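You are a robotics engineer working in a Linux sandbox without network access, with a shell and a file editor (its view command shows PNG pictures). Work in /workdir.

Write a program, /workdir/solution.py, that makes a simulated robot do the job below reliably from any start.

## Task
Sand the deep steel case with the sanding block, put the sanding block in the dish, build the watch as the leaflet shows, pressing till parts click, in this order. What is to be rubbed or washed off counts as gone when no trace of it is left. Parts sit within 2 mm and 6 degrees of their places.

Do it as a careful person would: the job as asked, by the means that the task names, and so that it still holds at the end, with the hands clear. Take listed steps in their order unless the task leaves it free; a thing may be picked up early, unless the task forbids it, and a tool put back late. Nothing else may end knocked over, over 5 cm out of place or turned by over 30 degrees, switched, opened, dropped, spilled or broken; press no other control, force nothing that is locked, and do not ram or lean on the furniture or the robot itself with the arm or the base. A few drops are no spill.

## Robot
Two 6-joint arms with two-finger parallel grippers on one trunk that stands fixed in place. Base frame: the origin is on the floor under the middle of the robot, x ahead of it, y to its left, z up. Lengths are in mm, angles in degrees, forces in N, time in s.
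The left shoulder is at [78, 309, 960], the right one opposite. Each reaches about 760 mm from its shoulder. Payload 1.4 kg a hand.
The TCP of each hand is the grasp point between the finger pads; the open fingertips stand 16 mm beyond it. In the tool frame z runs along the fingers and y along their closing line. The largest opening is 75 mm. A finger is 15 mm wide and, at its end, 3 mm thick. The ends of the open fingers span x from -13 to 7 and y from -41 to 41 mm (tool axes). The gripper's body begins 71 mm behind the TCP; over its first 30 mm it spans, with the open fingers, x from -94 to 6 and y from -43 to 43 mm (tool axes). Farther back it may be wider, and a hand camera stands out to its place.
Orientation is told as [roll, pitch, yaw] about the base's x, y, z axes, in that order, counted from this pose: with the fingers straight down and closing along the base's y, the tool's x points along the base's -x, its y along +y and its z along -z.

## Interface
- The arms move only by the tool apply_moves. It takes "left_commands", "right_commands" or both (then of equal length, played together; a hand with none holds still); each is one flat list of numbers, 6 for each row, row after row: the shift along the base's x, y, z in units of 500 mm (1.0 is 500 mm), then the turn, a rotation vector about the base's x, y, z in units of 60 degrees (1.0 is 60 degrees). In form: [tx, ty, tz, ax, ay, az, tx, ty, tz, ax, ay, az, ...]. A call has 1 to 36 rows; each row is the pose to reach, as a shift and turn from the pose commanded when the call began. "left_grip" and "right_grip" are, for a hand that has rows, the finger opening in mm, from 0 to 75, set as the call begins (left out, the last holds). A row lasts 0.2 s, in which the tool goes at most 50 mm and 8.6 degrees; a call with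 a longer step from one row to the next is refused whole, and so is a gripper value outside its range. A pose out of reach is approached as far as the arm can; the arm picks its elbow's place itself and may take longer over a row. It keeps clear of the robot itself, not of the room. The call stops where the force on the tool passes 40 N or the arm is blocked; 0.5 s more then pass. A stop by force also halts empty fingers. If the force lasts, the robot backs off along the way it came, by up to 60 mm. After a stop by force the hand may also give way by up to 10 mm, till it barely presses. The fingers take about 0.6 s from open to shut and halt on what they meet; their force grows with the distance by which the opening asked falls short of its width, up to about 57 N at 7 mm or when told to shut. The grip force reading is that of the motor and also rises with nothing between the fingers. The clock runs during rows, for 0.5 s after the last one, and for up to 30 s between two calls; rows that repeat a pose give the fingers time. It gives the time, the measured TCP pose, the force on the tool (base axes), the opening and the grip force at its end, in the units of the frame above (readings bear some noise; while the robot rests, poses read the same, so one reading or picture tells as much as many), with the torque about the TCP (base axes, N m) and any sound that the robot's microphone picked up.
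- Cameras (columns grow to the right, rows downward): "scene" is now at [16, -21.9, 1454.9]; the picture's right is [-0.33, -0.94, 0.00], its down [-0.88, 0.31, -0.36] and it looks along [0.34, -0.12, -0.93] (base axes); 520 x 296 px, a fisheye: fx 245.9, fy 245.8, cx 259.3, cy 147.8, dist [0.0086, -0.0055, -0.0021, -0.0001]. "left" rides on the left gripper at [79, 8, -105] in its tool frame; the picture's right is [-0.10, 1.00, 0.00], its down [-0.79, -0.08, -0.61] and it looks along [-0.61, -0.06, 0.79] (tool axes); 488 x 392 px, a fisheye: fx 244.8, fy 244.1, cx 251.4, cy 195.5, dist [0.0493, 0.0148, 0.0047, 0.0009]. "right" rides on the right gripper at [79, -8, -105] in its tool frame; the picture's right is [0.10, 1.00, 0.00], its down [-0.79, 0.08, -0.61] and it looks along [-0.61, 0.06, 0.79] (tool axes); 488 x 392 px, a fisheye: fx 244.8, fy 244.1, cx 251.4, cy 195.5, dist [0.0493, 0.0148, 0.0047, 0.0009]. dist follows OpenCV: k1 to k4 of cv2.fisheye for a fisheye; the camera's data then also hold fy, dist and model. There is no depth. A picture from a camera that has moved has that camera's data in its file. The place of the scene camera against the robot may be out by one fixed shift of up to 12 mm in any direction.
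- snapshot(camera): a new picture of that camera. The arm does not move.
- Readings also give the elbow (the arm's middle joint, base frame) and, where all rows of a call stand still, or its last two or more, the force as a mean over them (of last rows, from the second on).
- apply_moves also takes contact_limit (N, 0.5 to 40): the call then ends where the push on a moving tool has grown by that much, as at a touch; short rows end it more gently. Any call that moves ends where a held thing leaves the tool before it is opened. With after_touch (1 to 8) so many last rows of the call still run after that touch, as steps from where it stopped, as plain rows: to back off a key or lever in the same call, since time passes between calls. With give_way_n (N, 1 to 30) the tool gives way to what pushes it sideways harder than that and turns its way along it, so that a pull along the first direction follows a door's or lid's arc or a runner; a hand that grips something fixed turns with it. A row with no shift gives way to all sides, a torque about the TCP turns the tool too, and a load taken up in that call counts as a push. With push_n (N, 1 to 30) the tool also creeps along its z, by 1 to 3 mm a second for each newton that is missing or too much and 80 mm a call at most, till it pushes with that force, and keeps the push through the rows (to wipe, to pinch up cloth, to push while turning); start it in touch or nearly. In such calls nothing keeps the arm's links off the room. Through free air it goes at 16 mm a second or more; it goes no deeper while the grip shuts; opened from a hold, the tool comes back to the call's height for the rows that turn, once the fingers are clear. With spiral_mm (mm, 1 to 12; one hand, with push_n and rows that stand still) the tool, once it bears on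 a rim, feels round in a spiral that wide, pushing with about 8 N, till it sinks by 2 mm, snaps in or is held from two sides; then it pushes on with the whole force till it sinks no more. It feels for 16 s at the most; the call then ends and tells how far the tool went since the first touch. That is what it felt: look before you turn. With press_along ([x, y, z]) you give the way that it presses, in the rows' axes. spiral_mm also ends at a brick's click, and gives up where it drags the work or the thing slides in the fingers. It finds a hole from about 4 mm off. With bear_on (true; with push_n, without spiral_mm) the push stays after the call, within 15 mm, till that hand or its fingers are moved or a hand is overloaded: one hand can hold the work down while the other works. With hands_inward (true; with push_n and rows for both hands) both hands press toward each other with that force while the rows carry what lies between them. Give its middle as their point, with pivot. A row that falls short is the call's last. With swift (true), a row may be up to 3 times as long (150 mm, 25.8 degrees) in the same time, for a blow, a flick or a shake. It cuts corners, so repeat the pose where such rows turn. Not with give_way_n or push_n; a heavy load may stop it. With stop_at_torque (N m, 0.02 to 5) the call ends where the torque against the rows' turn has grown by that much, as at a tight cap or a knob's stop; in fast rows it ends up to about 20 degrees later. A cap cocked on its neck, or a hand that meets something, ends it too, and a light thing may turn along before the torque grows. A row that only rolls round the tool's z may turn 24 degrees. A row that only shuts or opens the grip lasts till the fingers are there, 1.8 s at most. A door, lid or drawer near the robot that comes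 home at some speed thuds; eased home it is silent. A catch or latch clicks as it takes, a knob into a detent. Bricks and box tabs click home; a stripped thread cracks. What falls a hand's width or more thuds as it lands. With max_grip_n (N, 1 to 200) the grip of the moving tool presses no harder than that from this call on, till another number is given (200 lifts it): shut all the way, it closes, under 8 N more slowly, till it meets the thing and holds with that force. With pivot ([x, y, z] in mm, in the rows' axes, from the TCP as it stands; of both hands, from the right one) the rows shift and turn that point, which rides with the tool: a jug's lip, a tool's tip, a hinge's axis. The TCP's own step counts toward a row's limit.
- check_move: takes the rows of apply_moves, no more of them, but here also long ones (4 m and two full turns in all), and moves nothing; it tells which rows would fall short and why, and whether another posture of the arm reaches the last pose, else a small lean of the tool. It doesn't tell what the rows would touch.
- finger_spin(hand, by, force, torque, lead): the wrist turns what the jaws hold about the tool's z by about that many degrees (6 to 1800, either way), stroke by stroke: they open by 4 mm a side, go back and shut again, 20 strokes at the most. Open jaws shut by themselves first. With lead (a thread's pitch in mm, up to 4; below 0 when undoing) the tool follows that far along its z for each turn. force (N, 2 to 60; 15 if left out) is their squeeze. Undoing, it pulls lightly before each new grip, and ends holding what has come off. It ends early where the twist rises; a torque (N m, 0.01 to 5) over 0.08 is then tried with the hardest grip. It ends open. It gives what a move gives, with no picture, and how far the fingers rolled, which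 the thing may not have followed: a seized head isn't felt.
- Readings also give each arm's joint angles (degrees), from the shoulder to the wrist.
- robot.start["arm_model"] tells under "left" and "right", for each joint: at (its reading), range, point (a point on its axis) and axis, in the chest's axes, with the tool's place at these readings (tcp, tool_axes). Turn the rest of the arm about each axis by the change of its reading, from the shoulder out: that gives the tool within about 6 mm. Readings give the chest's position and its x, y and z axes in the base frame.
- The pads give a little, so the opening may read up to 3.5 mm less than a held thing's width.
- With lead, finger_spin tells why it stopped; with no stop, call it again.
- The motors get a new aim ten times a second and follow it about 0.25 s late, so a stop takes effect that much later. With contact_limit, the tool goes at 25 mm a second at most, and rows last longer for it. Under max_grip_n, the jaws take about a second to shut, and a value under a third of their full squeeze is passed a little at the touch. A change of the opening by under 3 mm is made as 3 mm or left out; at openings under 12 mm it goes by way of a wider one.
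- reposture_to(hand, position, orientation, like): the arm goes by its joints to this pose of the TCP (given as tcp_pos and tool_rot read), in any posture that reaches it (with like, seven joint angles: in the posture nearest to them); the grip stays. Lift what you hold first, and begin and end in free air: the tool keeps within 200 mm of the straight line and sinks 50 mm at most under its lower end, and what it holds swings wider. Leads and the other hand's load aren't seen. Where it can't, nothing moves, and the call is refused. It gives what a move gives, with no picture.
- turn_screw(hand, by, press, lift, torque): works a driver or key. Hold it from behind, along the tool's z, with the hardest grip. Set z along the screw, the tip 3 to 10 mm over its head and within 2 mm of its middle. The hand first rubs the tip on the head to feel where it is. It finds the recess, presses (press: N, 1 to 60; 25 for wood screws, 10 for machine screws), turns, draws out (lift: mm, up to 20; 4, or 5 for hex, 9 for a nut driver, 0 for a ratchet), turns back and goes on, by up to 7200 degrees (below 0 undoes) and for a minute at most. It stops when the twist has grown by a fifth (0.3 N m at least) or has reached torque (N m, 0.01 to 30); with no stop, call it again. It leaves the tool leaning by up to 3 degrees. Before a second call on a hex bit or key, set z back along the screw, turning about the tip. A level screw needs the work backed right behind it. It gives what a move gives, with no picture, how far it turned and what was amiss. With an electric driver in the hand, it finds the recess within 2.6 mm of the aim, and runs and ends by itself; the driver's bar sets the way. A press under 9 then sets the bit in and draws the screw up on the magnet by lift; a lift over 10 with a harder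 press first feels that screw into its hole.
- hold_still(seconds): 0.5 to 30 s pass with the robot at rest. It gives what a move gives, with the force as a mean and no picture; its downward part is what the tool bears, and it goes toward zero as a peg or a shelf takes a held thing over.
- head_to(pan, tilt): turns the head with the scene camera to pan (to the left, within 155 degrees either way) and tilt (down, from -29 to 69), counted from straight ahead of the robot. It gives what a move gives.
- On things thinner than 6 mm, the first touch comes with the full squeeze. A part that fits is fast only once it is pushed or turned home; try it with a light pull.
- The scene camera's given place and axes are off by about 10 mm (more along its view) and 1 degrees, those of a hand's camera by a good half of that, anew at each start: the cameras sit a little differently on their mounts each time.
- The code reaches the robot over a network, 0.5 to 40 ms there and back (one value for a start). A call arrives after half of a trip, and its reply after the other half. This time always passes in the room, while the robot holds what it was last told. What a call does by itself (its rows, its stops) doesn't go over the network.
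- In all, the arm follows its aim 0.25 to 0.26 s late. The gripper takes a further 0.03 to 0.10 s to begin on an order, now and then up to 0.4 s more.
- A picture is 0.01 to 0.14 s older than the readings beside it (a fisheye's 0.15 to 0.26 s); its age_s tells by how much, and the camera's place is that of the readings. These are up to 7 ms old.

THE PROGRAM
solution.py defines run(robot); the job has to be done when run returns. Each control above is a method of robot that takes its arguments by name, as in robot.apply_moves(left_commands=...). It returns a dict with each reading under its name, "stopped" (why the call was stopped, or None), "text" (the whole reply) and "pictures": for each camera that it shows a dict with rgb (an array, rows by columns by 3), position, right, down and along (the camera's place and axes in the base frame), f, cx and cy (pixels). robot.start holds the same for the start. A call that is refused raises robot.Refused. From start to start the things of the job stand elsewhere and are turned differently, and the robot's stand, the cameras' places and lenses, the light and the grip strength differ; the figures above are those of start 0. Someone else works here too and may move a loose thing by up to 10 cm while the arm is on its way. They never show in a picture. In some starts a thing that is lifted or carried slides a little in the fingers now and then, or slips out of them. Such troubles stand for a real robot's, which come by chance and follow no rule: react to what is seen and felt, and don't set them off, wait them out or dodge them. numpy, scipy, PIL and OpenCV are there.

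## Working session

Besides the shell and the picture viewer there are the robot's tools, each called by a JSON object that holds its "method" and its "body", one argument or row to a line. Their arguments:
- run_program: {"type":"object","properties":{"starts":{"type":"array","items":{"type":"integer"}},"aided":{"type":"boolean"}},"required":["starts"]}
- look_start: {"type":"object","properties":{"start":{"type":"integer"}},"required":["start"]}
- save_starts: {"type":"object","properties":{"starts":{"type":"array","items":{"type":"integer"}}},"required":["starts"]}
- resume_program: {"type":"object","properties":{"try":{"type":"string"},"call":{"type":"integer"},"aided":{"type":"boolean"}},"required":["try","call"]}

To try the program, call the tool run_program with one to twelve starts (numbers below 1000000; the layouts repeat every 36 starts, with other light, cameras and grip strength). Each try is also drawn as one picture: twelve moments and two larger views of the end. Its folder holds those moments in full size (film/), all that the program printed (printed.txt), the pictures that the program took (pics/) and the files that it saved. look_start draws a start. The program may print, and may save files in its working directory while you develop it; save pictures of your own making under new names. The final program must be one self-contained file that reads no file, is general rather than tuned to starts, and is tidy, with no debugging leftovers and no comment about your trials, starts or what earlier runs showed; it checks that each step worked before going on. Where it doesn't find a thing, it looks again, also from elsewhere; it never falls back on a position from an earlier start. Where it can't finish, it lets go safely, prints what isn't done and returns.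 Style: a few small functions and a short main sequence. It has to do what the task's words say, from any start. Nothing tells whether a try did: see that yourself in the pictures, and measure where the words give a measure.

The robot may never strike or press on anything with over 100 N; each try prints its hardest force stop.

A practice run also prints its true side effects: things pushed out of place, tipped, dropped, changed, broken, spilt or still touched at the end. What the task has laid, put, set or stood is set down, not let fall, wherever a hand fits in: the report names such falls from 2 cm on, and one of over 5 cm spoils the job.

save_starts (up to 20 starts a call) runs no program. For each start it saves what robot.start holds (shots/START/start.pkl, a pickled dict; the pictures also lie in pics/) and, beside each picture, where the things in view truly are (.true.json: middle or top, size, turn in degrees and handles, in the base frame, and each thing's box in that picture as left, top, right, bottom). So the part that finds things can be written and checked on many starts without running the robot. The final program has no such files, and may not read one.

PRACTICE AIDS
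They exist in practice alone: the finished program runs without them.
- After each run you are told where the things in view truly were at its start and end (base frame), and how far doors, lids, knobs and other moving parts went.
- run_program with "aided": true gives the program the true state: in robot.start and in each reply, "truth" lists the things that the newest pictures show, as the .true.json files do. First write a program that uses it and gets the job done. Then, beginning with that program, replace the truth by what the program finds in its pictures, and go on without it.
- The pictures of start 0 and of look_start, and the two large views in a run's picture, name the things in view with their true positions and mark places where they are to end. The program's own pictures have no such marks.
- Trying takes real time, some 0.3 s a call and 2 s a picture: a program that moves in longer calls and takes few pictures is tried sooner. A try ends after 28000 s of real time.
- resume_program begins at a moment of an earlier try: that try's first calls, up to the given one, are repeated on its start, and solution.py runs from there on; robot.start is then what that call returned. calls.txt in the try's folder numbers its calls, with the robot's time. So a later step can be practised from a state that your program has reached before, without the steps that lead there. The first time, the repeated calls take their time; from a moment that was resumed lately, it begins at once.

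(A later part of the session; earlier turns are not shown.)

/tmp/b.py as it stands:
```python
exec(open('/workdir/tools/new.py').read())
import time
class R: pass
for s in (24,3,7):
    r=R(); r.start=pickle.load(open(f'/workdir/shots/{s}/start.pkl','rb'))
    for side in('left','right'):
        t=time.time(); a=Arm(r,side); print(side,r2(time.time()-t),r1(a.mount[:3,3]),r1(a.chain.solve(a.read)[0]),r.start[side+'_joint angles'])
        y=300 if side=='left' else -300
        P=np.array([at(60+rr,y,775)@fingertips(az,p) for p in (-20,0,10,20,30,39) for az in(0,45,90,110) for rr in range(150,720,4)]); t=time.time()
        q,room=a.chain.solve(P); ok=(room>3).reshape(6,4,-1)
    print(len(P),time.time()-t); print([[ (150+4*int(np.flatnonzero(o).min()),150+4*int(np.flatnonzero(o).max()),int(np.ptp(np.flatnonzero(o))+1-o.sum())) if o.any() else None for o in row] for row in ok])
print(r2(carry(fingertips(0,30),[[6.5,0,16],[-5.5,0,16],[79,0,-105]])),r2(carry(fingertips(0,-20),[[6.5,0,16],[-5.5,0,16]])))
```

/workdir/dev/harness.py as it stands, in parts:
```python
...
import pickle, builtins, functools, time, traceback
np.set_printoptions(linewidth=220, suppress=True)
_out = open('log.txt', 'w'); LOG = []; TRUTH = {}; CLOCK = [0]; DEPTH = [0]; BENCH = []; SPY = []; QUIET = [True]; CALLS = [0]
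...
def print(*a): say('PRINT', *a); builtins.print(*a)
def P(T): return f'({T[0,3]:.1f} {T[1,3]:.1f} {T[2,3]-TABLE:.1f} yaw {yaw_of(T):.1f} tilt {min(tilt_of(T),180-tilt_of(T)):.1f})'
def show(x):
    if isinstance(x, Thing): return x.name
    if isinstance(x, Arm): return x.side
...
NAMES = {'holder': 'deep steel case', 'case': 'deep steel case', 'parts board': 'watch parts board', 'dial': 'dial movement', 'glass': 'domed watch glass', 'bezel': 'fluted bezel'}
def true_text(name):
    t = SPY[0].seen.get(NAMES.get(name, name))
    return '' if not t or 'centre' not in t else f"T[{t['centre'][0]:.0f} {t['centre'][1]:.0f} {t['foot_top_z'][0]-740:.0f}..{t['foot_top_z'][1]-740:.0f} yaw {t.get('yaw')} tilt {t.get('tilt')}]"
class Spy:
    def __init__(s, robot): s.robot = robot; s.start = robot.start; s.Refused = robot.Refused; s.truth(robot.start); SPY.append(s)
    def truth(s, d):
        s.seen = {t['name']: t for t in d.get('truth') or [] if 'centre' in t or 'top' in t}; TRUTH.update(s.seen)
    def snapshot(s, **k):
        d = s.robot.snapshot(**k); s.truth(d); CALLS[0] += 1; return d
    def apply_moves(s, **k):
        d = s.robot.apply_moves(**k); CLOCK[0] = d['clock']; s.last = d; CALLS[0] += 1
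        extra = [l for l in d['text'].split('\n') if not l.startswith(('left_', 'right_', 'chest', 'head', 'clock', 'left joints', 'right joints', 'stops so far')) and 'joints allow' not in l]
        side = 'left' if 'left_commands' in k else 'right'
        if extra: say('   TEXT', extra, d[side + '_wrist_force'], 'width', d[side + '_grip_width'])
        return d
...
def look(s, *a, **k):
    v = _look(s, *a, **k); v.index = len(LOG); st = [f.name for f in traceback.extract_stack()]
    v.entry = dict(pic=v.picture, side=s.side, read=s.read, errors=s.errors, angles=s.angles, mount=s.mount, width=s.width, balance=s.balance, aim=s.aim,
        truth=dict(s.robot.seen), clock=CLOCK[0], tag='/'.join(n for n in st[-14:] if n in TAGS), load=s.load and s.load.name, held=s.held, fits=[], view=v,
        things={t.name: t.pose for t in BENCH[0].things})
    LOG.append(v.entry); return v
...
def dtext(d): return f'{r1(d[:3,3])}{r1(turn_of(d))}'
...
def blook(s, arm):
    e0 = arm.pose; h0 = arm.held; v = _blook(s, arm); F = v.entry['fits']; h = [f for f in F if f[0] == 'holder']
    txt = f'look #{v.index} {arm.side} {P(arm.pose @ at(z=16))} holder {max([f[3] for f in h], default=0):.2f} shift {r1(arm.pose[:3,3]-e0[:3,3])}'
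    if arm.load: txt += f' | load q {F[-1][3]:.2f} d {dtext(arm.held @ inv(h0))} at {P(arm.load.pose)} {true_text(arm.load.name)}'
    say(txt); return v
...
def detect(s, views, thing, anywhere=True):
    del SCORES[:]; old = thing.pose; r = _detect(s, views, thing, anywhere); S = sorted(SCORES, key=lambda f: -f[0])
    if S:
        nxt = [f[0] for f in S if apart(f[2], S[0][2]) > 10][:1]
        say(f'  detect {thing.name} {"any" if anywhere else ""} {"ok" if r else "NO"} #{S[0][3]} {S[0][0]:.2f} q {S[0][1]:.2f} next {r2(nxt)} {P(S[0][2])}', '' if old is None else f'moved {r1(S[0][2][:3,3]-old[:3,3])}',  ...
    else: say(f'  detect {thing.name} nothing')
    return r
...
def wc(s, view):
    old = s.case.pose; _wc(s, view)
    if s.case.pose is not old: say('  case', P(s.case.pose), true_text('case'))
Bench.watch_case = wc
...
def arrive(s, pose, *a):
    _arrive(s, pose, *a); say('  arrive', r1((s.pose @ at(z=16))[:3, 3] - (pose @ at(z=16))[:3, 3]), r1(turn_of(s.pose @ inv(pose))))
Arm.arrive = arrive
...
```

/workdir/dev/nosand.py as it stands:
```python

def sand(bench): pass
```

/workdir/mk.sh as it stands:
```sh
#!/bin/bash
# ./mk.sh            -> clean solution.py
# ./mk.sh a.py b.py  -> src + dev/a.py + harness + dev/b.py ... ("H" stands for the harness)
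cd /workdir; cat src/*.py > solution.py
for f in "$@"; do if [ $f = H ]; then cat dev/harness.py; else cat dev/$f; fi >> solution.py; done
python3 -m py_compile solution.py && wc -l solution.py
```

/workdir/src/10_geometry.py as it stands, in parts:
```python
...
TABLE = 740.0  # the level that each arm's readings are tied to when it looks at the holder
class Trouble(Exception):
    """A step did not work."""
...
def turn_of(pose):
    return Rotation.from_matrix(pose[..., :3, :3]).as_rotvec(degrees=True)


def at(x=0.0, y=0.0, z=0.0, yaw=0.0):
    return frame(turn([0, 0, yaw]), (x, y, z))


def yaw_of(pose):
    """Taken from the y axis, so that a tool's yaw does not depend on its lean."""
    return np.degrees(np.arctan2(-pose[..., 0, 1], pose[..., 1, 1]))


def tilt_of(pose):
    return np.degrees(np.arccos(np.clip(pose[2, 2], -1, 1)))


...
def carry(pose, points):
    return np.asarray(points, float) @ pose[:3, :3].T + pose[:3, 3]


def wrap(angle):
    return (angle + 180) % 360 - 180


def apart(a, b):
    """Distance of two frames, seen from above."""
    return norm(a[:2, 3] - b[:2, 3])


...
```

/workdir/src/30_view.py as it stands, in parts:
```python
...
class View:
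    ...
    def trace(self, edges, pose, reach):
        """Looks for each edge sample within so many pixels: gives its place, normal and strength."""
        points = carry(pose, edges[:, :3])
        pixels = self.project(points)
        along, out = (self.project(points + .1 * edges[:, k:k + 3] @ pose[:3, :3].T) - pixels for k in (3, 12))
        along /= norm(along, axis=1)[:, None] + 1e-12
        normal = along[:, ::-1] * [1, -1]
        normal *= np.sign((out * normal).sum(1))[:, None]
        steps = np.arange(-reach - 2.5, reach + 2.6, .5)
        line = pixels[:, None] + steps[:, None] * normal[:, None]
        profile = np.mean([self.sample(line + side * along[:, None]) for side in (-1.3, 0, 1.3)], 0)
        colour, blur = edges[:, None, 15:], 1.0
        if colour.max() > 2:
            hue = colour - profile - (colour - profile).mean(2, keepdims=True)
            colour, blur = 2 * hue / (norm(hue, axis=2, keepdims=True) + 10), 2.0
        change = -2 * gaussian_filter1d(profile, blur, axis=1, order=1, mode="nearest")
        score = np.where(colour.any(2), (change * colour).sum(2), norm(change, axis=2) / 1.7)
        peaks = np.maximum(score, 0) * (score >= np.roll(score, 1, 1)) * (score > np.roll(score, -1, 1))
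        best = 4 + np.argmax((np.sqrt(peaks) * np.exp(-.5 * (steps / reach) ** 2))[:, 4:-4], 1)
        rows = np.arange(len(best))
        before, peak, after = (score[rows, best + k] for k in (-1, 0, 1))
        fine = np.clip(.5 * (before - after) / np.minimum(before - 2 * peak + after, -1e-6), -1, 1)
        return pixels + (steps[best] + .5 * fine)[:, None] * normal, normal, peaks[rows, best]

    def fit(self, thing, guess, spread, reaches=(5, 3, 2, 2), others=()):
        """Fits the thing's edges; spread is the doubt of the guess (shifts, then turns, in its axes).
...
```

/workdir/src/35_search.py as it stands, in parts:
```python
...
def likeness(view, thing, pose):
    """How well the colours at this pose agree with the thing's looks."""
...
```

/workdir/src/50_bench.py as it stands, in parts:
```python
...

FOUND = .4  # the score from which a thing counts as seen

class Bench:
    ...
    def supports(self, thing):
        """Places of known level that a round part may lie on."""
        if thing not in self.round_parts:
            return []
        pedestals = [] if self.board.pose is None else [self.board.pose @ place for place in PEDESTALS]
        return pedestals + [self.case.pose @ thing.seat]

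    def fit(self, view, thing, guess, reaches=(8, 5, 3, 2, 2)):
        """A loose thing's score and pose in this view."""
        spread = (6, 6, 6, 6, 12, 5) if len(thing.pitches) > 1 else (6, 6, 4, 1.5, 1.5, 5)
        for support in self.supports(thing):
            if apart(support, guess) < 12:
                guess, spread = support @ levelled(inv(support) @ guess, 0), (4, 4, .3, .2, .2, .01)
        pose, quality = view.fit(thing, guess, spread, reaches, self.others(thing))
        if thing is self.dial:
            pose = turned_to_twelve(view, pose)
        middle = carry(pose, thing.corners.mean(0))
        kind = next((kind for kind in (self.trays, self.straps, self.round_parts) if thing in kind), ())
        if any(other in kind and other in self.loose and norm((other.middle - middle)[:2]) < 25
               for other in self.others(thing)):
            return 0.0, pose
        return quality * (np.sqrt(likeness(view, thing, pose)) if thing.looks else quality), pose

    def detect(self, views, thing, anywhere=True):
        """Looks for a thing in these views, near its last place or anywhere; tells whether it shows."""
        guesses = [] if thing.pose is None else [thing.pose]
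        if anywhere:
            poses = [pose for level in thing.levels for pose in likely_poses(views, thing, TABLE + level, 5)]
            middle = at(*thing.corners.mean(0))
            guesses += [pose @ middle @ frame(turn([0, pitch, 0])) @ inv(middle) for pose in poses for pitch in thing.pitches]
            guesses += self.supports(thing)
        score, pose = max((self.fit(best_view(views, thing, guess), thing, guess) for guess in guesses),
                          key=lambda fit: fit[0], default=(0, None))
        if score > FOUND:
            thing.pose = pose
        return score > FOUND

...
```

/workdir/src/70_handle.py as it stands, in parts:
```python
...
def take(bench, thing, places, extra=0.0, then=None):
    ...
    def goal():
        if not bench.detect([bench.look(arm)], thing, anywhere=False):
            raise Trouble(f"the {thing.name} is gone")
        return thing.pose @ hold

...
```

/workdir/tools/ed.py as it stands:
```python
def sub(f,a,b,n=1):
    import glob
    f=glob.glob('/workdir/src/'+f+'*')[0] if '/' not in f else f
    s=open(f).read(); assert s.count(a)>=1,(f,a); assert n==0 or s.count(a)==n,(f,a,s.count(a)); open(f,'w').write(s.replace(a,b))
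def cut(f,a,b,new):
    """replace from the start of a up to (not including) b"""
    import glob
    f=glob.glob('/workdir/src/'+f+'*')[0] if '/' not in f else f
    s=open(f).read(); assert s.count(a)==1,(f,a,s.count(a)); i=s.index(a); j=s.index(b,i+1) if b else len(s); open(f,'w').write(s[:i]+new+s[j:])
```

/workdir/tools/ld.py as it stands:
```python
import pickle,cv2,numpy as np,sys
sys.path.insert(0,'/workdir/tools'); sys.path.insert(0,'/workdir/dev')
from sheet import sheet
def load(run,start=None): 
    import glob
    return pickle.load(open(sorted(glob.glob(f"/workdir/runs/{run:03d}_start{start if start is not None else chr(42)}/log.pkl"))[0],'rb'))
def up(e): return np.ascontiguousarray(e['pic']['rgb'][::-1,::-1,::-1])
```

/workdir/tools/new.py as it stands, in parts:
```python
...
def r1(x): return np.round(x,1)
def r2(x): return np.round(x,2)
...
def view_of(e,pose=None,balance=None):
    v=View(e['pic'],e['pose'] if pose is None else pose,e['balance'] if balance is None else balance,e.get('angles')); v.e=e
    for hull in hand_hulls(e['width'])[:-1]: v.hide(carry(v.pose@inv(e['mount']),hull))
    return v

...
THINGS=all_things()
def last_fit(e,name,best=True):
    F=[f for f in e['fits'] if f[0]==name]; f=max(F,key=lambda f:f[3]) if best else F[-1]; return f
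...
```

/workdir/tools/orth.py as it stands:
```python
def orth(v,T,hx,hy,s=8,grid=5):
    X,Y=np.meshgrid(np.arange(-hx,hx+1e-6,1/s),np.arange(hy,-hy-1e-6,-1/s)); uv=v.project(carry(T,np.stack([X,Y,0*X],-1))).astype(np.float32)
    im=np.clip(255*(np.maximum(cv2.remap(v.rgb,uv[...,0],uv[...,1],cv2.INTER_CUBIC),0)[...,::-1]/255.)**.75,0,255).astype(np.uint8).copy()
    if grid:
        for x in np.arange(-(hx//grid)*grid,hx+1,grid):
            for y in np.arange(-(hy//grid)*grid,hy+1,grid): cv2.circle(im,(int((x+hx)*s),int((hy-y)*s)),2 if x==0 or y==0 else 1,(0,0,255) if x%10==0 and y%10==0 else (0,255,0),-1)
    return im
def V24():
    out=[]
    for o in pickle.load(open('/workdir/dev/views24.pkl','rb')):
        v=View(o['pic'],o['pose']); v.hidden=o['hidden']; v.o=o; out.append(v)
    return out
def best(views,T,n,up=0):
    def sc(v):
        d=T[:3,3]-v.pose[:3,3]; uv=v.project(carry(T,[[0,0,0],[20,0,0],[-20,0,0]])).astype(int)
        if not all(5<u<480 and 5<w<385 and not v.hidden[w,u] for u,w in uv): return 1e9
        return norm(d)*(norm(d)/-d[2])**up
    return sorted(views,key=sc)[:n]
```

View /tmp/a.png

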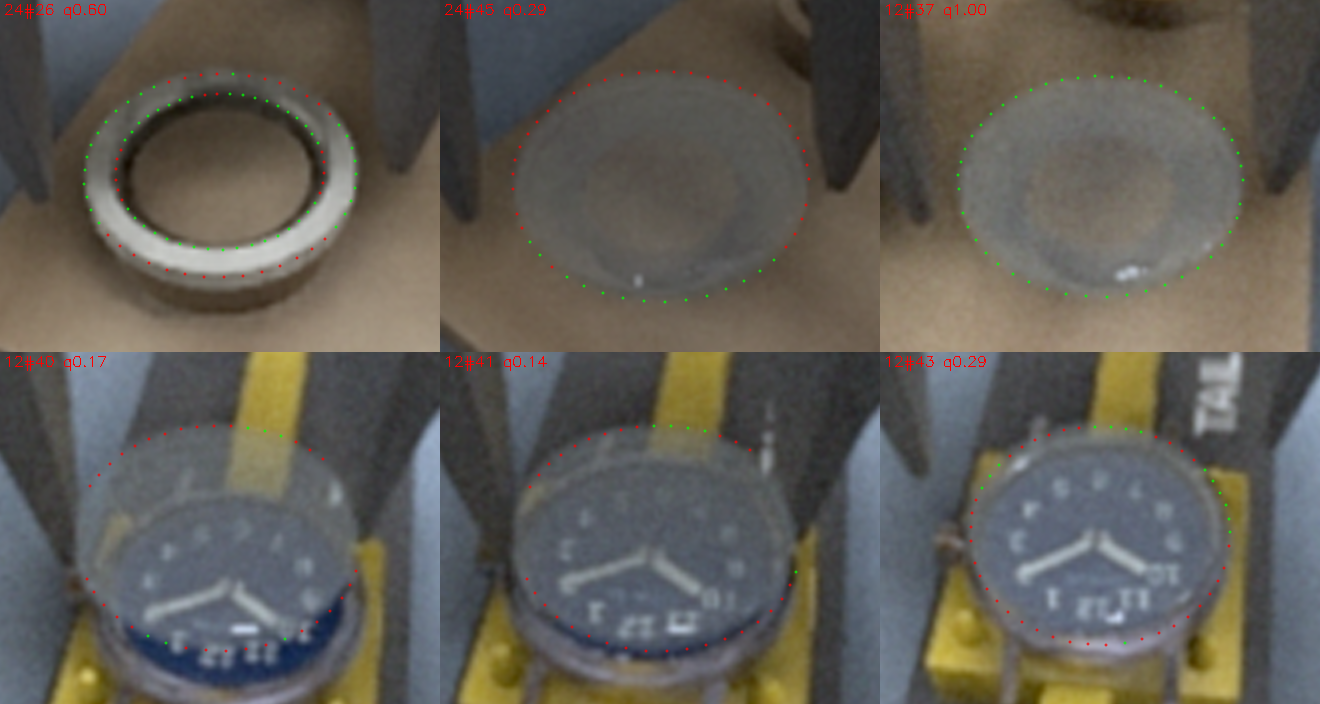

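```bash
cd /workdir; grep -n "board" runs/018_start12/log.txt | cut -c1-170 | head; grep -A14 "> land left case" runs/018_start12/log.txt | head -32 | cut -c1-220; cat shots/12/pics/000_scene.true.json | head -c 700
```

```text
10:  80.2     detect parts board any ok #2 0.82 q 0.94 next [0.29] (458.6 185.1 -0.3 yaw 81.6 tilt 0.7)  T[455 185 0..19 yaw -98.0 tilt 0]
26:  96.5       detect parts board any ok #8 0.74 q 0.88 next [0.56] (458.5 185.6 1.7 yaw 81.9 tilt 1.3) moved [-0.2  0.5  2. ] T[455 185 0..19 yaw -98.0 tilt 0]
54: 136.6       detect parts board any ok #15 0.57 q 0.62 next [0.3] (507.2 -576.5 0.5 yaw 178.8 tilt 0.5) moved [  48.7 -762.1   -1.2] 
70: 150.8       detect parts board any ok #18 0.56 q 0.62 next [0.3] (506.5 -578.3 0.3 yaw 178.3 tilt 0.6) moved [-0.7 -1.8 -0.2] 
177: 333.2       detect parts board any NO #45 0.21 q 0.23 next [0.15] (504.5 -578.5 0.4 yaw 179.7 tilt 0.6) moved [-2.1 -0.2  0. ] T[455 185 0..19 yaw -98.0 tilt 0]
186: 364.5       detect parts board any NO #47 0.30 q 0.33 next [0.27] (505.5 -575.3 -0.9 yaw 178.6 tilt 1.1) moved [-1.1  3.  -1.2] 
264: 484.1       detect parts board any NO #61 0.29 q 0.31 next [0.16] (504.8 -574.0 -1.8 yaw 178.6 tilt 1.2) moved [-1.8  4.3 -2.1] 
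 215.5   > land left case (0.0 0.0 -727.7 yaw -0.0 tilt 0.0) 1.00 @80
 223.2    look #26 left (471.6 -2.6 44.5 yaw -90.0 tilt 9.2) holder 0.90 shift [-2.3  0.7 -4.1] | load q 0.56 d [-0.3 -0.4  0.6][ 0.4  1.4 -0.1] at (471.6 0.4 43.6 yaw -0.0 tilt 1.5) T[467 0 44..49 yaw -99.0 tilt 1]
 223.2      case (473.9 0.2 21.7 yaw -0.0 tilt 0.0) T[472 0 22..33 yaw -90.0 tilt 0]
 226.3      arrive [ 0.3 -1.   2.5] [-0.4  0.2  0. ]
 229.2      arrive [-0.2 -1.   3. ] [-0.1 -0.2 -0. ]
 229.2    look #27 left (473.7 -3.4 36.0 yaw -89.9 tilt 10.2) holder 0.90 shift [ 0.1  0.4 -0.5] | load q 0.61 d [-0.4 -0.   0.5][-0.2  0.2  0. ] at (473.7 -0.8 34.6 yaw 0.0 tilt 0.3) T[469 -1 35..42 yaw -99.0 tilt 2]
 229.2      case (473.9 0.2 21.7 yaw -0.0 tilt 0.0) T[472 0 22..33 yaw -90.0 tilt 0]
 229.2   > let_go left @88
 233.4   look #28 left (473.4 -3.2 54.6 yaw -90.0 tilt 10.0) holder 0.92 shift [-0.  -1.1 -0.6]
 233.4  > drop_in dial @92
 233.4   > take dial 0.00 None @92
 233.4    route dial left tool (482.3 143.6 36.3 yaw -108.9 tilt 8.1) lean 8 goal 0 cpu 0.1
 239.4    look #29 left (479.4 140.9 43.4 yaw -108.6 tilt 8.3) holder 0.70 shift [0. 0. 0.]
 239.4      detect dial any ok #29 0.97 q 1.00 next [0.22] (481.4 147.5 14.6 yaw -78.5 tilt 1.1) moved [-1.   2.7 -2.1] T[477 146 17..24 yaw -168.0 tilt 0]
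 239.4      detect bezel  ok #29 0.94 q 0.97 next [] (425.6 154.5 15.6 yaw 0.0 tilt 1.5) moved [-0.7 -0.2 -1.5] T[422 154 17..24 yaw -98.0 tilt 0]
--
 251.5   > land left case (0.0 0.0 -730.0 yaw -0.0 tilt 0.0) 1.00 @103
 261.9    look #33 left (477.2 -0.1 51.1 yaw -30.7 tilt 7.9) holder 0.93 shift [-0.1  0.6  2.5] | load q 1.00 d [ 0.1 -0.3 -0. ][-0.6 -0.6 -0.4] at (474.5 1.5 49.2 yaw 0.2 tilt 1.5) T[470 1 47..56 yaw -89.0 tilt 4]
 265.0      arrive [-0.2 -0.8  4.4] [-0.2 -0.2 -0.3]
 265.0    look #34 left (475.9 -1.7 36.7 yaw -31.2 tilt 7.4) holder 0.91 shift [-0.5  0.4  0.2] | load q 1.00 d [-0.2  0.1  0.1][0.2 0.2 0.5] at (473.5 -0.2 34.7 yaw -0.8 tilt 0.5) T[469 -1 33..42 yaw -90.0 tilt 2]
 265.0   > let_go left @110
 269.4   look #35 left (474.6 -1.4 52.0 yaw -31.2 tilt 7.0) holder 0.91 shift [-0.5 -0.5 -0.5]
 269.4  > click_in glass 0.00 [(0.0 0.0 -735.0 yaw -0.0 tilt 0.0)] 8 @114
 269.4   > take glass 0.00 None @114
 269.4    route glass left tool (434.6 222.5 30.8 yaw -83.4 tilt 8.0) lean 8 goal 1 cpu 0.2
 281.1    look #36 left (434.0 219.4 44.0 yaw -83.3 tilt 7.9) holder 0.37 shift [0. 0. 0.]
 281.1      detect glass any ok #36 0.88 q 0.94 next [0.1] (436.8 224.1 14.0 yaw 81.6 tilt 0.7) moved [2.6 0.4 0.7] T[432 224 17..22 yaw -98.0 tilt 0]
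 281.1      detect bezel  ok #36 0.60 q 0.78 next [] (426.8 155.3 14.9 yaw -0.0 tilt 1.3) moved [ 1.3  0.9 -0.7] T[422 154 17..24 yaw -98.0 tilt 0]
 281.1    route glass left tool (437.2 222.9 31.5 yaw -83.4 tilt 7.9) lean 8 goal 1 cpu 0.2
 284.8      arrive [-0.1 -0.8 -0.8] [-0.1  0.3 -0.2]
 284.8    look #37 left (437.2 220.0 14.9 yaw -83.6 tilt 8.1) holder 0.09 shift [0. 0. 0.]
--
{"time_s": 0.0, "things": [{"name": "sanding block", "centre": [324.0, -40.0, 751.0], "size": [44.0, 25.0, 22.0], "yaw": 22.0, "tilt": 0, "foot_top_z": [740.0, 762.0], "box": [317, 147, 327, 162]}, {"name": "deep steel case", "centre": [472.0, 0.0, 768.0], "size": [59.0, 49.0, 12.0], "yaw": -90.0, "tilt": 0, "foot_top_z": [762.0, 773.0], "box": [315, 103, 335, 118]}, {"name": "dish", "top": [480.0, -225.0, 744.0], "size": [84.0, 74.0], "yaw": -90.0}, {"name": "movement ring", "centre": [487.0, 216.0, 759.0], "size": [37.0, 37.0, 4.0], "yaw": -98.0, "tilt": 0, "foot_top_z": [757.0, 762.0]}, {"name": "dial movement", "centre": [477.0, 146.0, 760.0], "size": [37.0, 37.0, 7.0], "yaw": -168.0, "t
```

```bash
cd /workdir; python3 - <<'E'
exec(open('tools/ed.py').read())
sub('30','''            hue = colour - profile - (colour - profile).mean(2, keepdims=True)
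            colour, blur = 2 * hue / (norm(hue, axis=2, keepdims=True) + 10), 2.0
''','''            hue, light = colour - colour.mean(2, keepdims=True), profile.mean(2, keepdims=True)
            hue = hue - profile + light
            colour, blur = 2 * hue / (norm(hue, axis=2, keepdims=True) + 10) + np.interp(light, [55, 100], [.8, 0]), 2.0
''')
E
cat > /tmp/g2.py <<'E'
exec(open('/workdir/tools/new.py').read())
g=THINGS['glass']
for st,I in ((24,(44,45,47,49,51)),(12,(36,37,38,39,40,41,42,43))):
    L=load(18,st)
    for i in I:
        e=L[i]; f=last_fit(e,'glass'); v=view_of(e,f[4]); out=[]
        for d in ((0,0),(1.5,0),(-1.5,0),(0,1.5),(0,-1.5)):
            pose,q=v.fit(g,f[1]@at(*d),(2.5,2.5,.3,.2,.2,.01),(5,3,2,2)); out.append(np.r_[q,pose[:2,3]-f[1][:2,3]])
        out=np.array(out); print(st,i,'old q',r2(f[3]),'q',r2(out[:,0]),'mean',r1(out[:,1:].mean(0)),'sd',r2(out[:,1:].std(0)))
E
python3 /tmp/g2.py
```

```text
24 44 old q 0.96 q [0.38 0.4  0.15 0.04 0.48] mean [ 1.6 -0.3] sd [1.85 0.78]
24 45 old q 0.29 q [0.65 0.65 0.65 0.65 0.67] mean [ 0.2 -1. ] sd [0.05 0.03]
24 47 old q 0.29 q [0.69 0.71 0.69 0.75 0.65] mean [ 0.5 -0.3] sd [0.07 0.06]
24 49 old q 0.48 q [0.73 0.75 0.73 0.75 0.73] mean [ 0.7 -0.1] sd [0.03 0.02]
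24 51 old q 0.38 q [0.54 0.62 0.54 0.56 0.54] mean [-0.2 -0.1] sd [0.06 0.12]
12 36 old q 0.94 q [0.9 0.9 0.9 0.9 0.9] mean [ 2.6 -0.1] sd [0.02 0.03]
12 37 old q 1.0 q [0.96 0.96 0.96 0.96 0.96] mean [-0.1 -2. ] sd [0.02 0.03]
12 38 old q 1.0 q [1.   1.   0.96 0.98 1.  ] mean [-0.8  0.1] sd [0.01 0.03]
12 39 old q 0.89 q [0.78 0.78 0.78 0.78 0.78] mean [ 0.3 -0.2] sd [0.03 0.04]
12 40 old q 0.17 q [0.69 0.69 0.69 0.71 0.66] mean [0.5 0.1] sd [0.06 0.03]
12 41 old q 0.14 q [0.63 0.6  0.63 0.63 0.69] mean [ 0.1 -0.2] sd [0.22 0.11]
12 42 old q 0.17 q [0.49 0.49 0.49 0.49 0.49] mean [0.2 0.2] sd [0.04 0.05]
12 43 old q 0.29 q [0.58 0.56 0.58 0.54 0.58] mean [0.2 1.2] sd [0.08 0.15]
```

```bash
cd /workdir; python3 - <<'E'
exec(open('tools/ed.py').read())
sub('50','FOUND = .4 ','FOUND = .45 ')
sub('50','return quality * (np.sqrt(likeness(view, thing, pose)) if thing.looks else quality), pose','return quality * (.5 + likeness(view, thing, pose) / 2 if thing.looks else np.sqrt(quality)), pose')
sub('50','''            guesses += self.supports(thing)
''','''            guesses += self.supports(thing)
            guesses = [guess for guess in guesses if thing.pose is None or apart(guess, thing.pose) < 230]
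''')
sub('70','''        if not bench.detect([bench.look(arm)], thing, anywhere=False):
            raise Trouble(f"the {thing.name} is gone")
''','''        bench.detect([bench.look(arm)], thing, anywhere=False)
''')
f='/workdir/dev/harness.py'
cut(f,'def true_text','class Spy','''MID = {'glass': 2.6, 'movement ring': 2.25, 'dial': 3.6, 'bezel': 3.5, 'sanding block': 11, 'dish': 7.2, 'parts board': 9.5, 'strap rest': 8.5}
def true_text(name, pose=None):
    t = SPY[0].seen.get(NAMES.get(name, name))
    if not t or 'centre' not in t: return ''
    if pose is None or not HOLDER or BENCH[0].holder.pose is None: return f"T[{t['centre'][0]:.0f} {t['centre'][1]:.0f} {t['foot_top_z'][0]-740:.0f}..{t['foot_top_z'][1]-740:.0f} yaw {t.get('yaw')} tilt {t.get('tilt')}]"
    mid = carry(pose, {'tail strap': (56.7, 0, 1.8), 'buckle strap': (42.7, 0, 2), 'case': (2.2, 0, 5.9)}.get(name, (0, 0, MID.get(name, 0))))
    rel = np.array(t['centre']) - HOLDER[0]; err = mid - BENCH[0].holder.pose[:3, 3] - rel
    dy = wrap(yaw_of(pose) - t.get('yaw', 0) - {'dial': 90, 'case': 90, 'buckle strap': 180}.get(name, 0))
    if name not in ('dial', 'tail strap', 'buckle strap'): dy = (dy + 90) % 180 - 90
    ytxt = '' if name in ('glass', 'bezel', 'movement ring') else f' {dy:.1f}d'
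    return f"T[{rel[0]:.0f} {rel[1]:.0f} {t['foot_top_z'][0]-740:.0f}..{t['foot_top_z'][1]-740:.0f} y{t.get('yaw'):.0f} t{t.get('tilt'):.0f}] E[{err[0]:.1f} {err[1]:.1f} {err[2]:.1f}{ytxt}]"
HOLDER = []
''')
sub(f,'''TRUTH.update(s.seen)
''','''TRUTH.update(s.seen)
        c = s.seen.get('deep steel case')
        if c and not HOLDER: HOLDER.append(np.array([round((c['centre'][0] - 22) / 50) * 50 + 19.8, round(c['centre'][1] / 50) * 50, 740]))
''')
sub(f,"def P(T): return f'({T[0,3]:.1f} {T[1,3]:.1f} {T[2,3]-TABLE:.1f} yaw {yaw_of(T):.1f} tilt {min(tilt_of(T),180-tilt_of(T)):.1f})'",
"""def P(T):
    h = BENCH[0].holder.pose if BENCH else None; p = T[:3, 3] - (0 if T[2, 3] < 300 else (0, 0, TABLE) if h is None else h[:3, 3])
    return f'({p[0]:.1f} {p[1]:.1f} {p[2]:.1f} y{yaw_of(T):.1f} t{min(tilt_of(T),180-tilt_of(T)):.1f})'""")
sub(f,"{true_text(arm.load.name)}","{true_text(arm.load.name, arm.load.pose)}")
sub(f," d {dtext(arm.held @ inv(h0))} at"," d {dtext(inv(h0) @ arm.held)} at")
sub(f,"""'' if old is None else f'moved {r1(S[0][2][:3,3]-old[:3,3])}', true_text(thing.name))""","""true_text(thing.name, S[0][2]))""")
sub(f,"true_text('case'))","true_text('case', s.case.pose))")
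sub(f,"r1(turn_of(s.pose @ inv(pose))))","'F', SPY[0].last[s.side + '_wrist_force'])")
sub(f,"np.set_printoptions(linewidth=220, suppress=True)","np.set_printoptions(linewidth=220, suppress=True, formatter={'float': lambda x: f'{x:g}'})")
E
./mk.sh nosand.py H
```

```text
1436 solution.py
```

{"method": "run_program", "body": {
  "starts": [24,12,9],
  "aided": true
}}

```text
start 24: the program ran to its end; ended at 481 s after 225 calls; force stops 0; side effects: none; picture: runs/019_start24/film.png
truly, at the start (base frame, mm): sanding block middle [349.0, 115.0, 751.0], turned -127.0 degrees; deep steel case middle [472.0, 100.0, 768.0], turned -90.0 degrees; dish top [480.0, -125.0, 744.0], turned -90.0 degrees; movement ring middle [416.0, 302.0, 759.0], turned -120.0 degrees; dial movement middle [381.0, 241.0, 760.0], turned 170.0 degrees; domed watch glass middle [367.0, 330.0, 759.0], turned -120.0 degrees; fluted bezel middle [332.0, 269.0, 760.0], turned -120.0 degrees; buckle strap middle [321.0, -181.0, 742.0], turned 14.0 degrees; tail strap middle [347.0, -25.0, 759.0], turned -92.0 degrees; strap rest middle [325.0, -25.0, 748.0], turned -92.0 degrees; watch parts board middle [374.0, 285.0, 749.0], turned -120.0 degrees; dish middle [480.0, -125.0, 747.0], turned -90.0 degrees; watch leaflet middle [655.0, 77.0, 873.0], turned -94.0 degrees; red tin middle [390.0, -345.0, 752.0], turned -80.0 degrees
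truly, at the end (base frame, mm): sanding block middle [479.0, -123.0, 755.0], turned 120.0 degrees; deep steel case middle [473.0, 100.0, 768.0], turned -86.0 degrees; dish top [480.0, -125.0, 744.0], turned -90.0 degrees; dial movement middle [470.0, 100.0, 768.0], turned -83.0 degrees; domed watch glass middle [470.0, 100.0, 774.0], turned -122.0 degrees; fluted bezel middle [470.0, 100.0, 775.0], turned -139.0 degrees; buckle strap middle [319.0, -173.0, 742.0], turned 14.0 degrees; tail strap middle [347.0, -25.0, 759.0], turned -92.0 degrees; parcel box left front ear middle [369.0, -442.0, 741.0], turned to -0.0 degrees (shut 90.0, open 0.0); red tin middle [390.0, -345.0, 752.0], turned -80.0 degrees; parcel box inner wall middle [321.0, -570.0, 741.0], turned to 0.0 degrees (shut 90.0, open 0.0); parcel box wall top middle [346.0, -570.0, 741.0], turned to -0.0 degrees (shut 90.0, open 0.0); watch parts board middle [374.0, 285.0, 749.0], turned -120.0 degrees; parcel box left side middle [461.0, -442.0, 741.0], turned to 0.0 degrees (shut 90.0, open 0.0); parcel box front wall middle [371.0, -570.0, 741.0], turned to -0.0 degrees (shut 90.0, open 0.0); strap carton middle [510.0, -350.0, 749.0], turned -6.0 degrees
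truly, parts that move: parcel box left front ear turns from 90 (shut) to 0 (open) degrees: -0 at the start, -0 to -0 on the way, -0 at the end; parcel box left side turns from 90 (shut) to 0 (open) degrees: 0 at the start, 0 to 0 on the way, 0 at the end; parcel box inner wall turns from 90 (shut) to 0 (open) degrees: 0 at the start, 0 to 0 on the way, 0 at the end; parcel box wall top turns from 90 (shut) to 0 (open) degrees: -0 at the start, -0 to -0 on the way, -0 at the end; parcel box front wall turns from 90 (shut) to 0 (open) degrees: -0 at the start, -0 to -0 on the way, -0 at the end; parcel box left back ear turns from 90 (shut) to 0 (open) degrees: 0 at the start, 0 to 0 on the way, 0 at the end
trying again: the dish had moved
trying again: the fingers missed the buckle strap
trying again: no hold on the buckle strap serves
trying again: no hold on the buckle strap serves
trying again: no hold on the buckle strap serves
trying again: no hold on the buckle strap serves
no hold on the buckle strap serves; not done: fitting the buckle strap, fitting the tail strap

start 12: the program ran to its end; ended at 143 s after 32 calls; force stops 0; side effects: none; picture: runs/019_start12/film.png
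truly, at the start (base frame, mm): sanding block middle [324.0, -40.0, 751.0], turned 22.0 degrees; deep steel case middle [472.0, 0.0, 768.0], turned -90.0 degrees; dish top [480.0, -225.0, 744.0], turned -90.0 degrees; movement ring middle [487.0, 216.0, 759.0], turned -98.0 degrees; dial movement middle [477.0, 146.0, 760.0], turned -168.0 degrees; domed watch glass middle [432.0, 224.0, 759.0], turned -98.0 degrees; fluted bezel middle [422.0, 154.0, 760.0], turned -98.0 degrees; buckle strap middle [305.0, -131.0, 759.0], turned -32.0 degrees; tail strap middle [362.0, -152.0, 759.0], turned -79.0 degrees; strap rest middle [341.0, -157.0, 748.0], turned -79.0 degrees; watch parts board middle [455.0, 185.0, 749.0], turned -98.0 degrees; dish middle [480.0, -225.0, 747.0], turned -90.0 degrees
truly, at the end (base frame, mm): sanding block middle [324.0, -40.0, 751.0], turned 22.0 degrees; deep steel case middle [472.0, 0.0, 768.0], turned -90.0 degrees; dish top [480.0, -225.0, 744.0], turned -90.0 degrees; movement ring middle [487.0, 216.0, 759.0], turned -98.0 degrees; dial movement middle [477.0, 146.0, 760.0], turned -168.0 degrees; domed watch glass middle [432.0, 224.0, 759.0], turned -98.0 degrees; fluted bezel middle [422.0, 154.0, 760.0], turned -98.0 degrees; buckle strap middle [305.0, -131.0, 759.0], turned -32.0 degrees; tail strap middle [362.0, -152.0, 759.0], turned -79.0 degrees; red tin middle [390.0, -445.0, 752.0], turned -80.0 degrees; parcel box left front ear middle [368.0, -542.0, 741.0], turned to -0.0 degrees (shut 90.0, open 0.0); parcel box left side middle [461.0, -542.0, 741.0], turned to 0.0 degrees (shut 90.0, open 0.0); strap carton middle [510.0, -450.0, 749.0], turned -6.0 degrees; parcel box inner wall middle [321.0, -670.0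, 741.0], turned to 0.0 degrees (shut 90.0, open 0.0); parcel box wall top middle [346.0, -670.0, 741.0], turned to -0.0 degrees (shut 90.0, open 0.0); parcel box front wall middle [371.0, -670.0, 741.0], turned to -0.0 degrees (shut 90.0, open 0.0)
truly, parts that move: parcel box left front ear turns from 90 (shut) to 0 (open) degrees: -0 at the start, -0 to -0 on the way, -0 at the end; parcel box left side turns from 90 (shut) to 0 (open) degrees: 0 at the start, 0 to 0 on the way, 0 at the end; parcel box inner wall turns from 90 (shut) to 0 (open) degrees: 0 at the start, 0 to 0 on the way, 0 at the end; parcel box wall top turns from 90 (shut) to 0 (open) degrees: -0 at the start, -0 to -0 on the way, -0 at the end; parcel box front wall turns from 90 (shut) to 0 (open) degrees: -0 at the start, -0 to -0 on the way, -0 at the end; parcel box left back ear turns from 90 (shut) to 0 (open) degrees: 0 at the start, 0 to 0 on the way, 0 at the end
trying again: no hold on the sanding block serves
trying again: no hold on the sanding block serves
trying again: no hold on the sanding block serves
trying again: no hold on the sanding block serves
trying again: no hold on the sanding block serves
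no hold on the sanding block serves; not done: putting the block in the dish, looking at the case, fitting the ring, fitting the dial, fitting the glass, fitting the bezel, fitting the buckle strap, fitting the tail strap

start 9: the program ran to its end; ended at 99 s after 23 calls; force stops 0; side effects: none; picture: runs/019_start9/film.png
truly, at the start (base frame, mm): sanding block middle [366.0, 153.0, 751.0], turned -59.0 degrees; deep steel case middle [472.0, 50.0, 768.0], turned -90.0 degrees; dish top [480.0, -175.0, 744.0], turned -90.0 degrees; movement ring middle [398.0, 317.0, 759.0], turned -75.0 degrees; dial movement middle [416.0, 250.0, 760.0], turned -145.0 degrees; domed watch glass middle [344.0, 303.0, 759.0], turned -75.0 degrees; fluted bezel middle [363.0, 235.0, 760.0], turned -75.0 degrees; buckle strap middle [427.0, -199.0, 742.0], turned 97.0 degrees; tail strap middle [362.0, -67.0, 759.0], turned -111.0 degrees; strap rest middle [341.0, -60.0, 748.0], turned -111.0 degrees; watch parts board middle [380.0, 276.0, 749.0], turned -75.0 degrees; dish middle [480.0, -175.0, 747.0], turned -90.0 degrees; watch leaflet middle [663.0, -36.0, 873.0], turned -94.0 degrees; red tin middle [390.0, -395.0, 752.0], turned -80.0 degrees
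truly, at the end (base frame, mm): sanding block middle [366.0, 153.0, 751.0], turned -59.0 degrees; deep steel case middle [472.0, 50.0, 768.0], turned -90.0 degrees; dish top [480.0, -175.0, 744.0], turned -90.0 degrees; movement ring middle [398.0, 317.0, 759.0], turned -75.0 degrees; dial movement middle [416.0, 250.0, 760.0], turned -145.0 degrees; domed watch glass middle [344.0, 303.0, 759.0], turned -75.0 degrees; fluted bezel middle [363.0, 235.0, 760.0], turned -75.0 degrees; buckle strap middle [427.0, -199.0, 742.0], turned 97.0 degrees; tail strap middle [362.0, -67.0, 759.0], turned -111.0 degrees; red tin middle [390.0, -395.0, 752.0], turned -80.0 degrees; parcel box left front ear middle [369.0, -492.0, 741.0], turned to -0.0 degrees (shut 90.0, open 0.0); watch parts board middle [380.0, 276.0, 749.0], turned -75.0 degrees; parcel box inner wall middle [322.0, -620.0, 741.0], turned to 0.0 degrees (shut 90.0, open 0.0); parcel box left side middle [461.0, -492.0, 741.0], turned to 0.0 degrees (shut 90.0, open 0.0); parcel box wall top middle [346.0, -620.0, 741.0], turned to -0.0 degrees (shut 90.0, open 0.0); parcel box front wall middle [371.0, -620.0, 741.0], turned to -0.0 degrees (shut 90.0, open 0.0)
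truly, parts that move: parcel box left front ear turns from 90 (shut) to 0 (open) degrees: -0 at the start, -0 to -0 on the way, -0 at the end; parcel box left side turns from 90 (shut) to 0 (open) degrees: 0 at the start, 0 to 0 on the way, 0 at the end; parcel box inner wall turns from 90 (shut) to 0 (open) degrees: 0 at the start, 0 to 0 on the way, 0 at the end; parcel box wall top turns from 90 (shut) to 0 (open) degrees: -0 at the start, -0 to -0 on the way, -0 at the end; parcel box front wall turns from 90 (shut) to 0 (open) degrees: -0 at the start, -0 to -0 on the way, -0 at the end
trying again: the right arm can't reach
trying again: the right arm can't reach
trying again: the right arm can't reach
trying again: the right arm can't reach
trying again: the right arm can't reach
the right arm can't reach; not done: putting the block in the dish, looking at the case, fitting the ring, fitting the dial, fitting the glass, fitting the bezel, fitting the buckle strap, fitting the tail strap
```

```bash
cd /workdir; head -36 runs/019_start12/log.txt | tail -27| cut -c1-170; echo; head -24 runs/019_start9/log.txt | cut -c1-170
```

```text
  80.1     detect parts board any ok #2 0.83 q 0.94 next [0.39] (-15.2 185.0 -0.6 y81.6 t0.8) 
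  80.1     detect strap rest any ok #5 0.70 q 0.91 next [0.29] (-129.3 -171.0 3.9 y100.6 t1.5) T[-129 -157 0..17 y-79 t0] E[-0.3 -13.8 4.4 -0.4d]
  80.1     detect dish any ok #7 0.68 q 1.00 next [] (7.1 -226.4 2.3 y89.5 t0.4) T[10 -225 0..14 y-90 t0] E[-3.1 -1.4 2.5 -0.5d]
  80.1     detect sanding block any ok #1 0.45 q 0.48 next [0.41] (-2.7 83.0 1.6 y88.7 t0.3) T[-146 -40 0..22 y22 t0] E[143.1 122.9 1.6 66.7d]
  80.1     detect tail strap any ok #5 0.75 q 0.78 next [0.58] (-117.5 -110.0 20.2 y-79.4 t5.8) T[-108 -152 17..21 y-79 t0] E[0.6 -13.8 3.4 -0.4d]
  80.1     detect buckle strap any ok #5 0.62 q 0.63 next [0.41] (-130.0 -162.2 -8.9 y147.7 t19.0) T[-165 -131 17..21 y-32 t0] E[0.9 -10.3 -12.2 -0.3d]
  80.1     detect dial any ok #1 0.99 q 1.00 next [0.39] (7.0 147.9 16.3 y-78.5 t0.8) T[7 146 17..24 y-168 t0] E[-0.1 1.9 -0.1 -0.5d]
  80.1     detect movement ring any ok #1 1.00 q 1.00 next [0.23] (16.9 218.1 16.0 y0.0 t0.7) T[17 216 17..22 y-98 t0] E[-0.2 2.1 -0.8]
  80.1     detect bezel any ok #2 0.94 q 0.96 next [0.27] (-47.5 154.4 16.9 y0.0 t0.8) T[-48 154 17..24 y-98 t0] E[0.3 0.4 0.4]
  80.1     detect glass any ok #1 0.88 q 0.92 next [0.25] (-39.0 226.5 16.6 y81.6 t0.8) T[-38 224 17..22 y-98 t0] E[-1.2 2.5 0.2]
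  80.1  > clear_dish @22
  80.1  > sand @22
  80.1  > put_block_away @22
  80.1   > take sanding block 0.00 None @22
  80.1    route sanding block right tool (-2.8 81.4 24.9 y88.7 t20.0) lean 20 goal 11 cpu 0.1
 100.9    look #8 right (-0.9 85.2 47.5 y88.1 t20.0) holder 0.76 shift [0 0 0]
 100.9      detect parts board  ok #8 0.89 q 0.99 next [] (-10.4 181.1 1.1 y81.2 t2.2) T[-15 185 0..19 y-98 t0] E[4.7 -3.7 1.6 -0.8d]
 100.9      detect sanding block any NO #8 0.23 q 0.29 next [0.23] (6.1 78.7 0.4 y89.8 t0.1) T[-146 -40 0..22 y22 t0] E[152.0 118.7 0.4 67.8d]
 100.9    > search sanding block @25
 128.2     look #9 left (-18.1 83.9 127.9 y0.1 t8.2) holder 0.93 shift [-0.6 -0.1 -0.1]
 128.2       detect parts board any ok #9 0.88 q 1.00 next [0.43] (-15.3 186.3 0.6 y81.5 t1.2) T[-15 185 0..19 y-98 t0] E[-0.3 1.3 1.1 -0.5d]
 128.2       detect strap rest any ok #9 0.67 q 0.74 next [] (-128.0 -169.9 3.5 y101.1 t1.6) T[-129 -157 0..17 y-79 t0] E[1.0 -12.7 4.0 0.1d]
 128.2       detect dish any ok #9 0.91 q 1.00 next [] (8.2 -223.9 1.0 y89.9 t0.7) 
 128.2       detect sanding block any ok #9 0.52 q 0.62 next [0.44] (-23.6 9.3 -0.1 y90.3 t0.0) T[-146 -40 0..22 y22 t0] E[122.2 49.3 -0.1 68.3d]
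 128.2   ! take Trouble('no hold on the sanding block serves')
 128.2  ! put_block_away Trouble('no hold on the sanding block serves')
 128.2  PRINT trying again: no hold on the sanding block serves

   0.0  > survey @0
  18.3   look #0 left (-36.7 -29.8 129.8 y19.4 t10.0) holder 0.82 shift [-3.1 -3.5 2.1]
  23.4   look #1 left (27.0 129.1 128.9 y-0.2 t7.2) holder 0.91 shift [2.2 0.8 2.9]
  30.5   look #2 left (-83.1 189.6 125.1 y-0.2 t7.9) holder 0.94 shift [1.6 0.9 -0.1]
  35.5   look #3 left (-163.8 41.7 125.5 y-0.4 t7.8) holder 0.92 shift [0.2 2.6 -0.6]
  58.6   look #4 right (-52.8 -9.8 150.1 y-2.4 t23.6) holder 0.92 shift [-3.7 11.3 4.7]
  65.6   look #5 right (-160.3 -131.7 123.7 y0.5 t8.0) holder 0.93 shift [4.4 -2.1 -1.7]
  71.3   look #6 right (-143.4 -300.0 126.3 y0.2 t7.7) holder 0.93 shift [0.6 0.1 0.6]
  78.2   look #7 right (-17.3 -226.4 128.4 y-0.3 t7.9) holder 0.92 shift [-2.2 -4.4 1.1]
  78.2     detect parts board any ok #2 0.91 q 1.00 next [0.39] (-90.7 225.9 1.8 y105.6 t1.0) T[-90 226 0..19 y-75 t0] E[-0.7 -0.0 2.3 0.6d]
  78.2     detect strap rest any ok #5 0.77 q 0.94 next [0.23] (-125.4 -110.2 -1.4 y69.2 t0.1) T[-129 -110 0..17 y-111 t0] E[3.4 -0.2 -0.9 0.2d]
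  78.2     detect dish any ok #7 0.65 q 1.00 next [] (9.5 -224.8 0.2 y90.2 t0.1) T[10 -225 0..14 y-90 t0] E[-0.7 0.2 0.4 0.2d]
  78.2     detect sanding block any ok #4 0.92 q 1.00 next [0.53] (-103.1 104.3 0.6 y120.5 t0.2) T[-104 103 0..22 y-59 t0] E[0.7 1.3 0.6 -0.5d]
  78.2     detect tail strap any ok #5 0.93 q 0.97 next [0.79] (-86.6 -65.9 19.0 y-113.8 t8.9) T[-108 -117 17..21 y-111 t0] E[-2.3 0.0 7.7 -2.8d]
  78.2     detect buckle strap any ok #7 0.71 q 0.73 next [0.55] (-53.0 -209.6 22.2 y-81.0 t13.2) T[-43 -249 0..4 y97 t0] E[-3.3 -2.1 12.6 2.0d]
  78.2     detect dial any ok #2 0.69 q 1.00 next [0.25] (-53.9 199.4 18.2 y-54.4 t1.0) T[-54 200 17..24 y-145 t0] E[-0.0 -0.6 1.8 0.6d]
  78.2     detect movement ring any ok #2 1.00 q 1.00 next [0.2] (-73.1 267.1 18.5 y0.0 t1.0) T[-72 267 17..22 y-75 t0] E[-1.2 0.1 1.7]
  78.2     detect bezel any ok #2 0.90 q 0.94 next [0.37] (-108.2 184.5 19.2 y0.0 t1.0) T[-107 185 17..24 y-75 t0] E[-1.4 -0.5 2.7]
  78.2     detect glass any ok #2 0.94 q 0.96 next [0.31] (-126.7 252.1 19.4 y105.6 t1.0) T[-126 253 17..22 y-75 t0] E[-0.8 -0.9 3.0]
  78.2  > clear_dish @21
  78.2  > sand @21
  78.2  > put_block_away @21
  78.2   > take sanding block 0.00 None @21
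  78.2    route sanding block right tool (-102.7 103.8 22.6 y-59.5 t2.0) lean 2 goal 6 cpu 0.1
```

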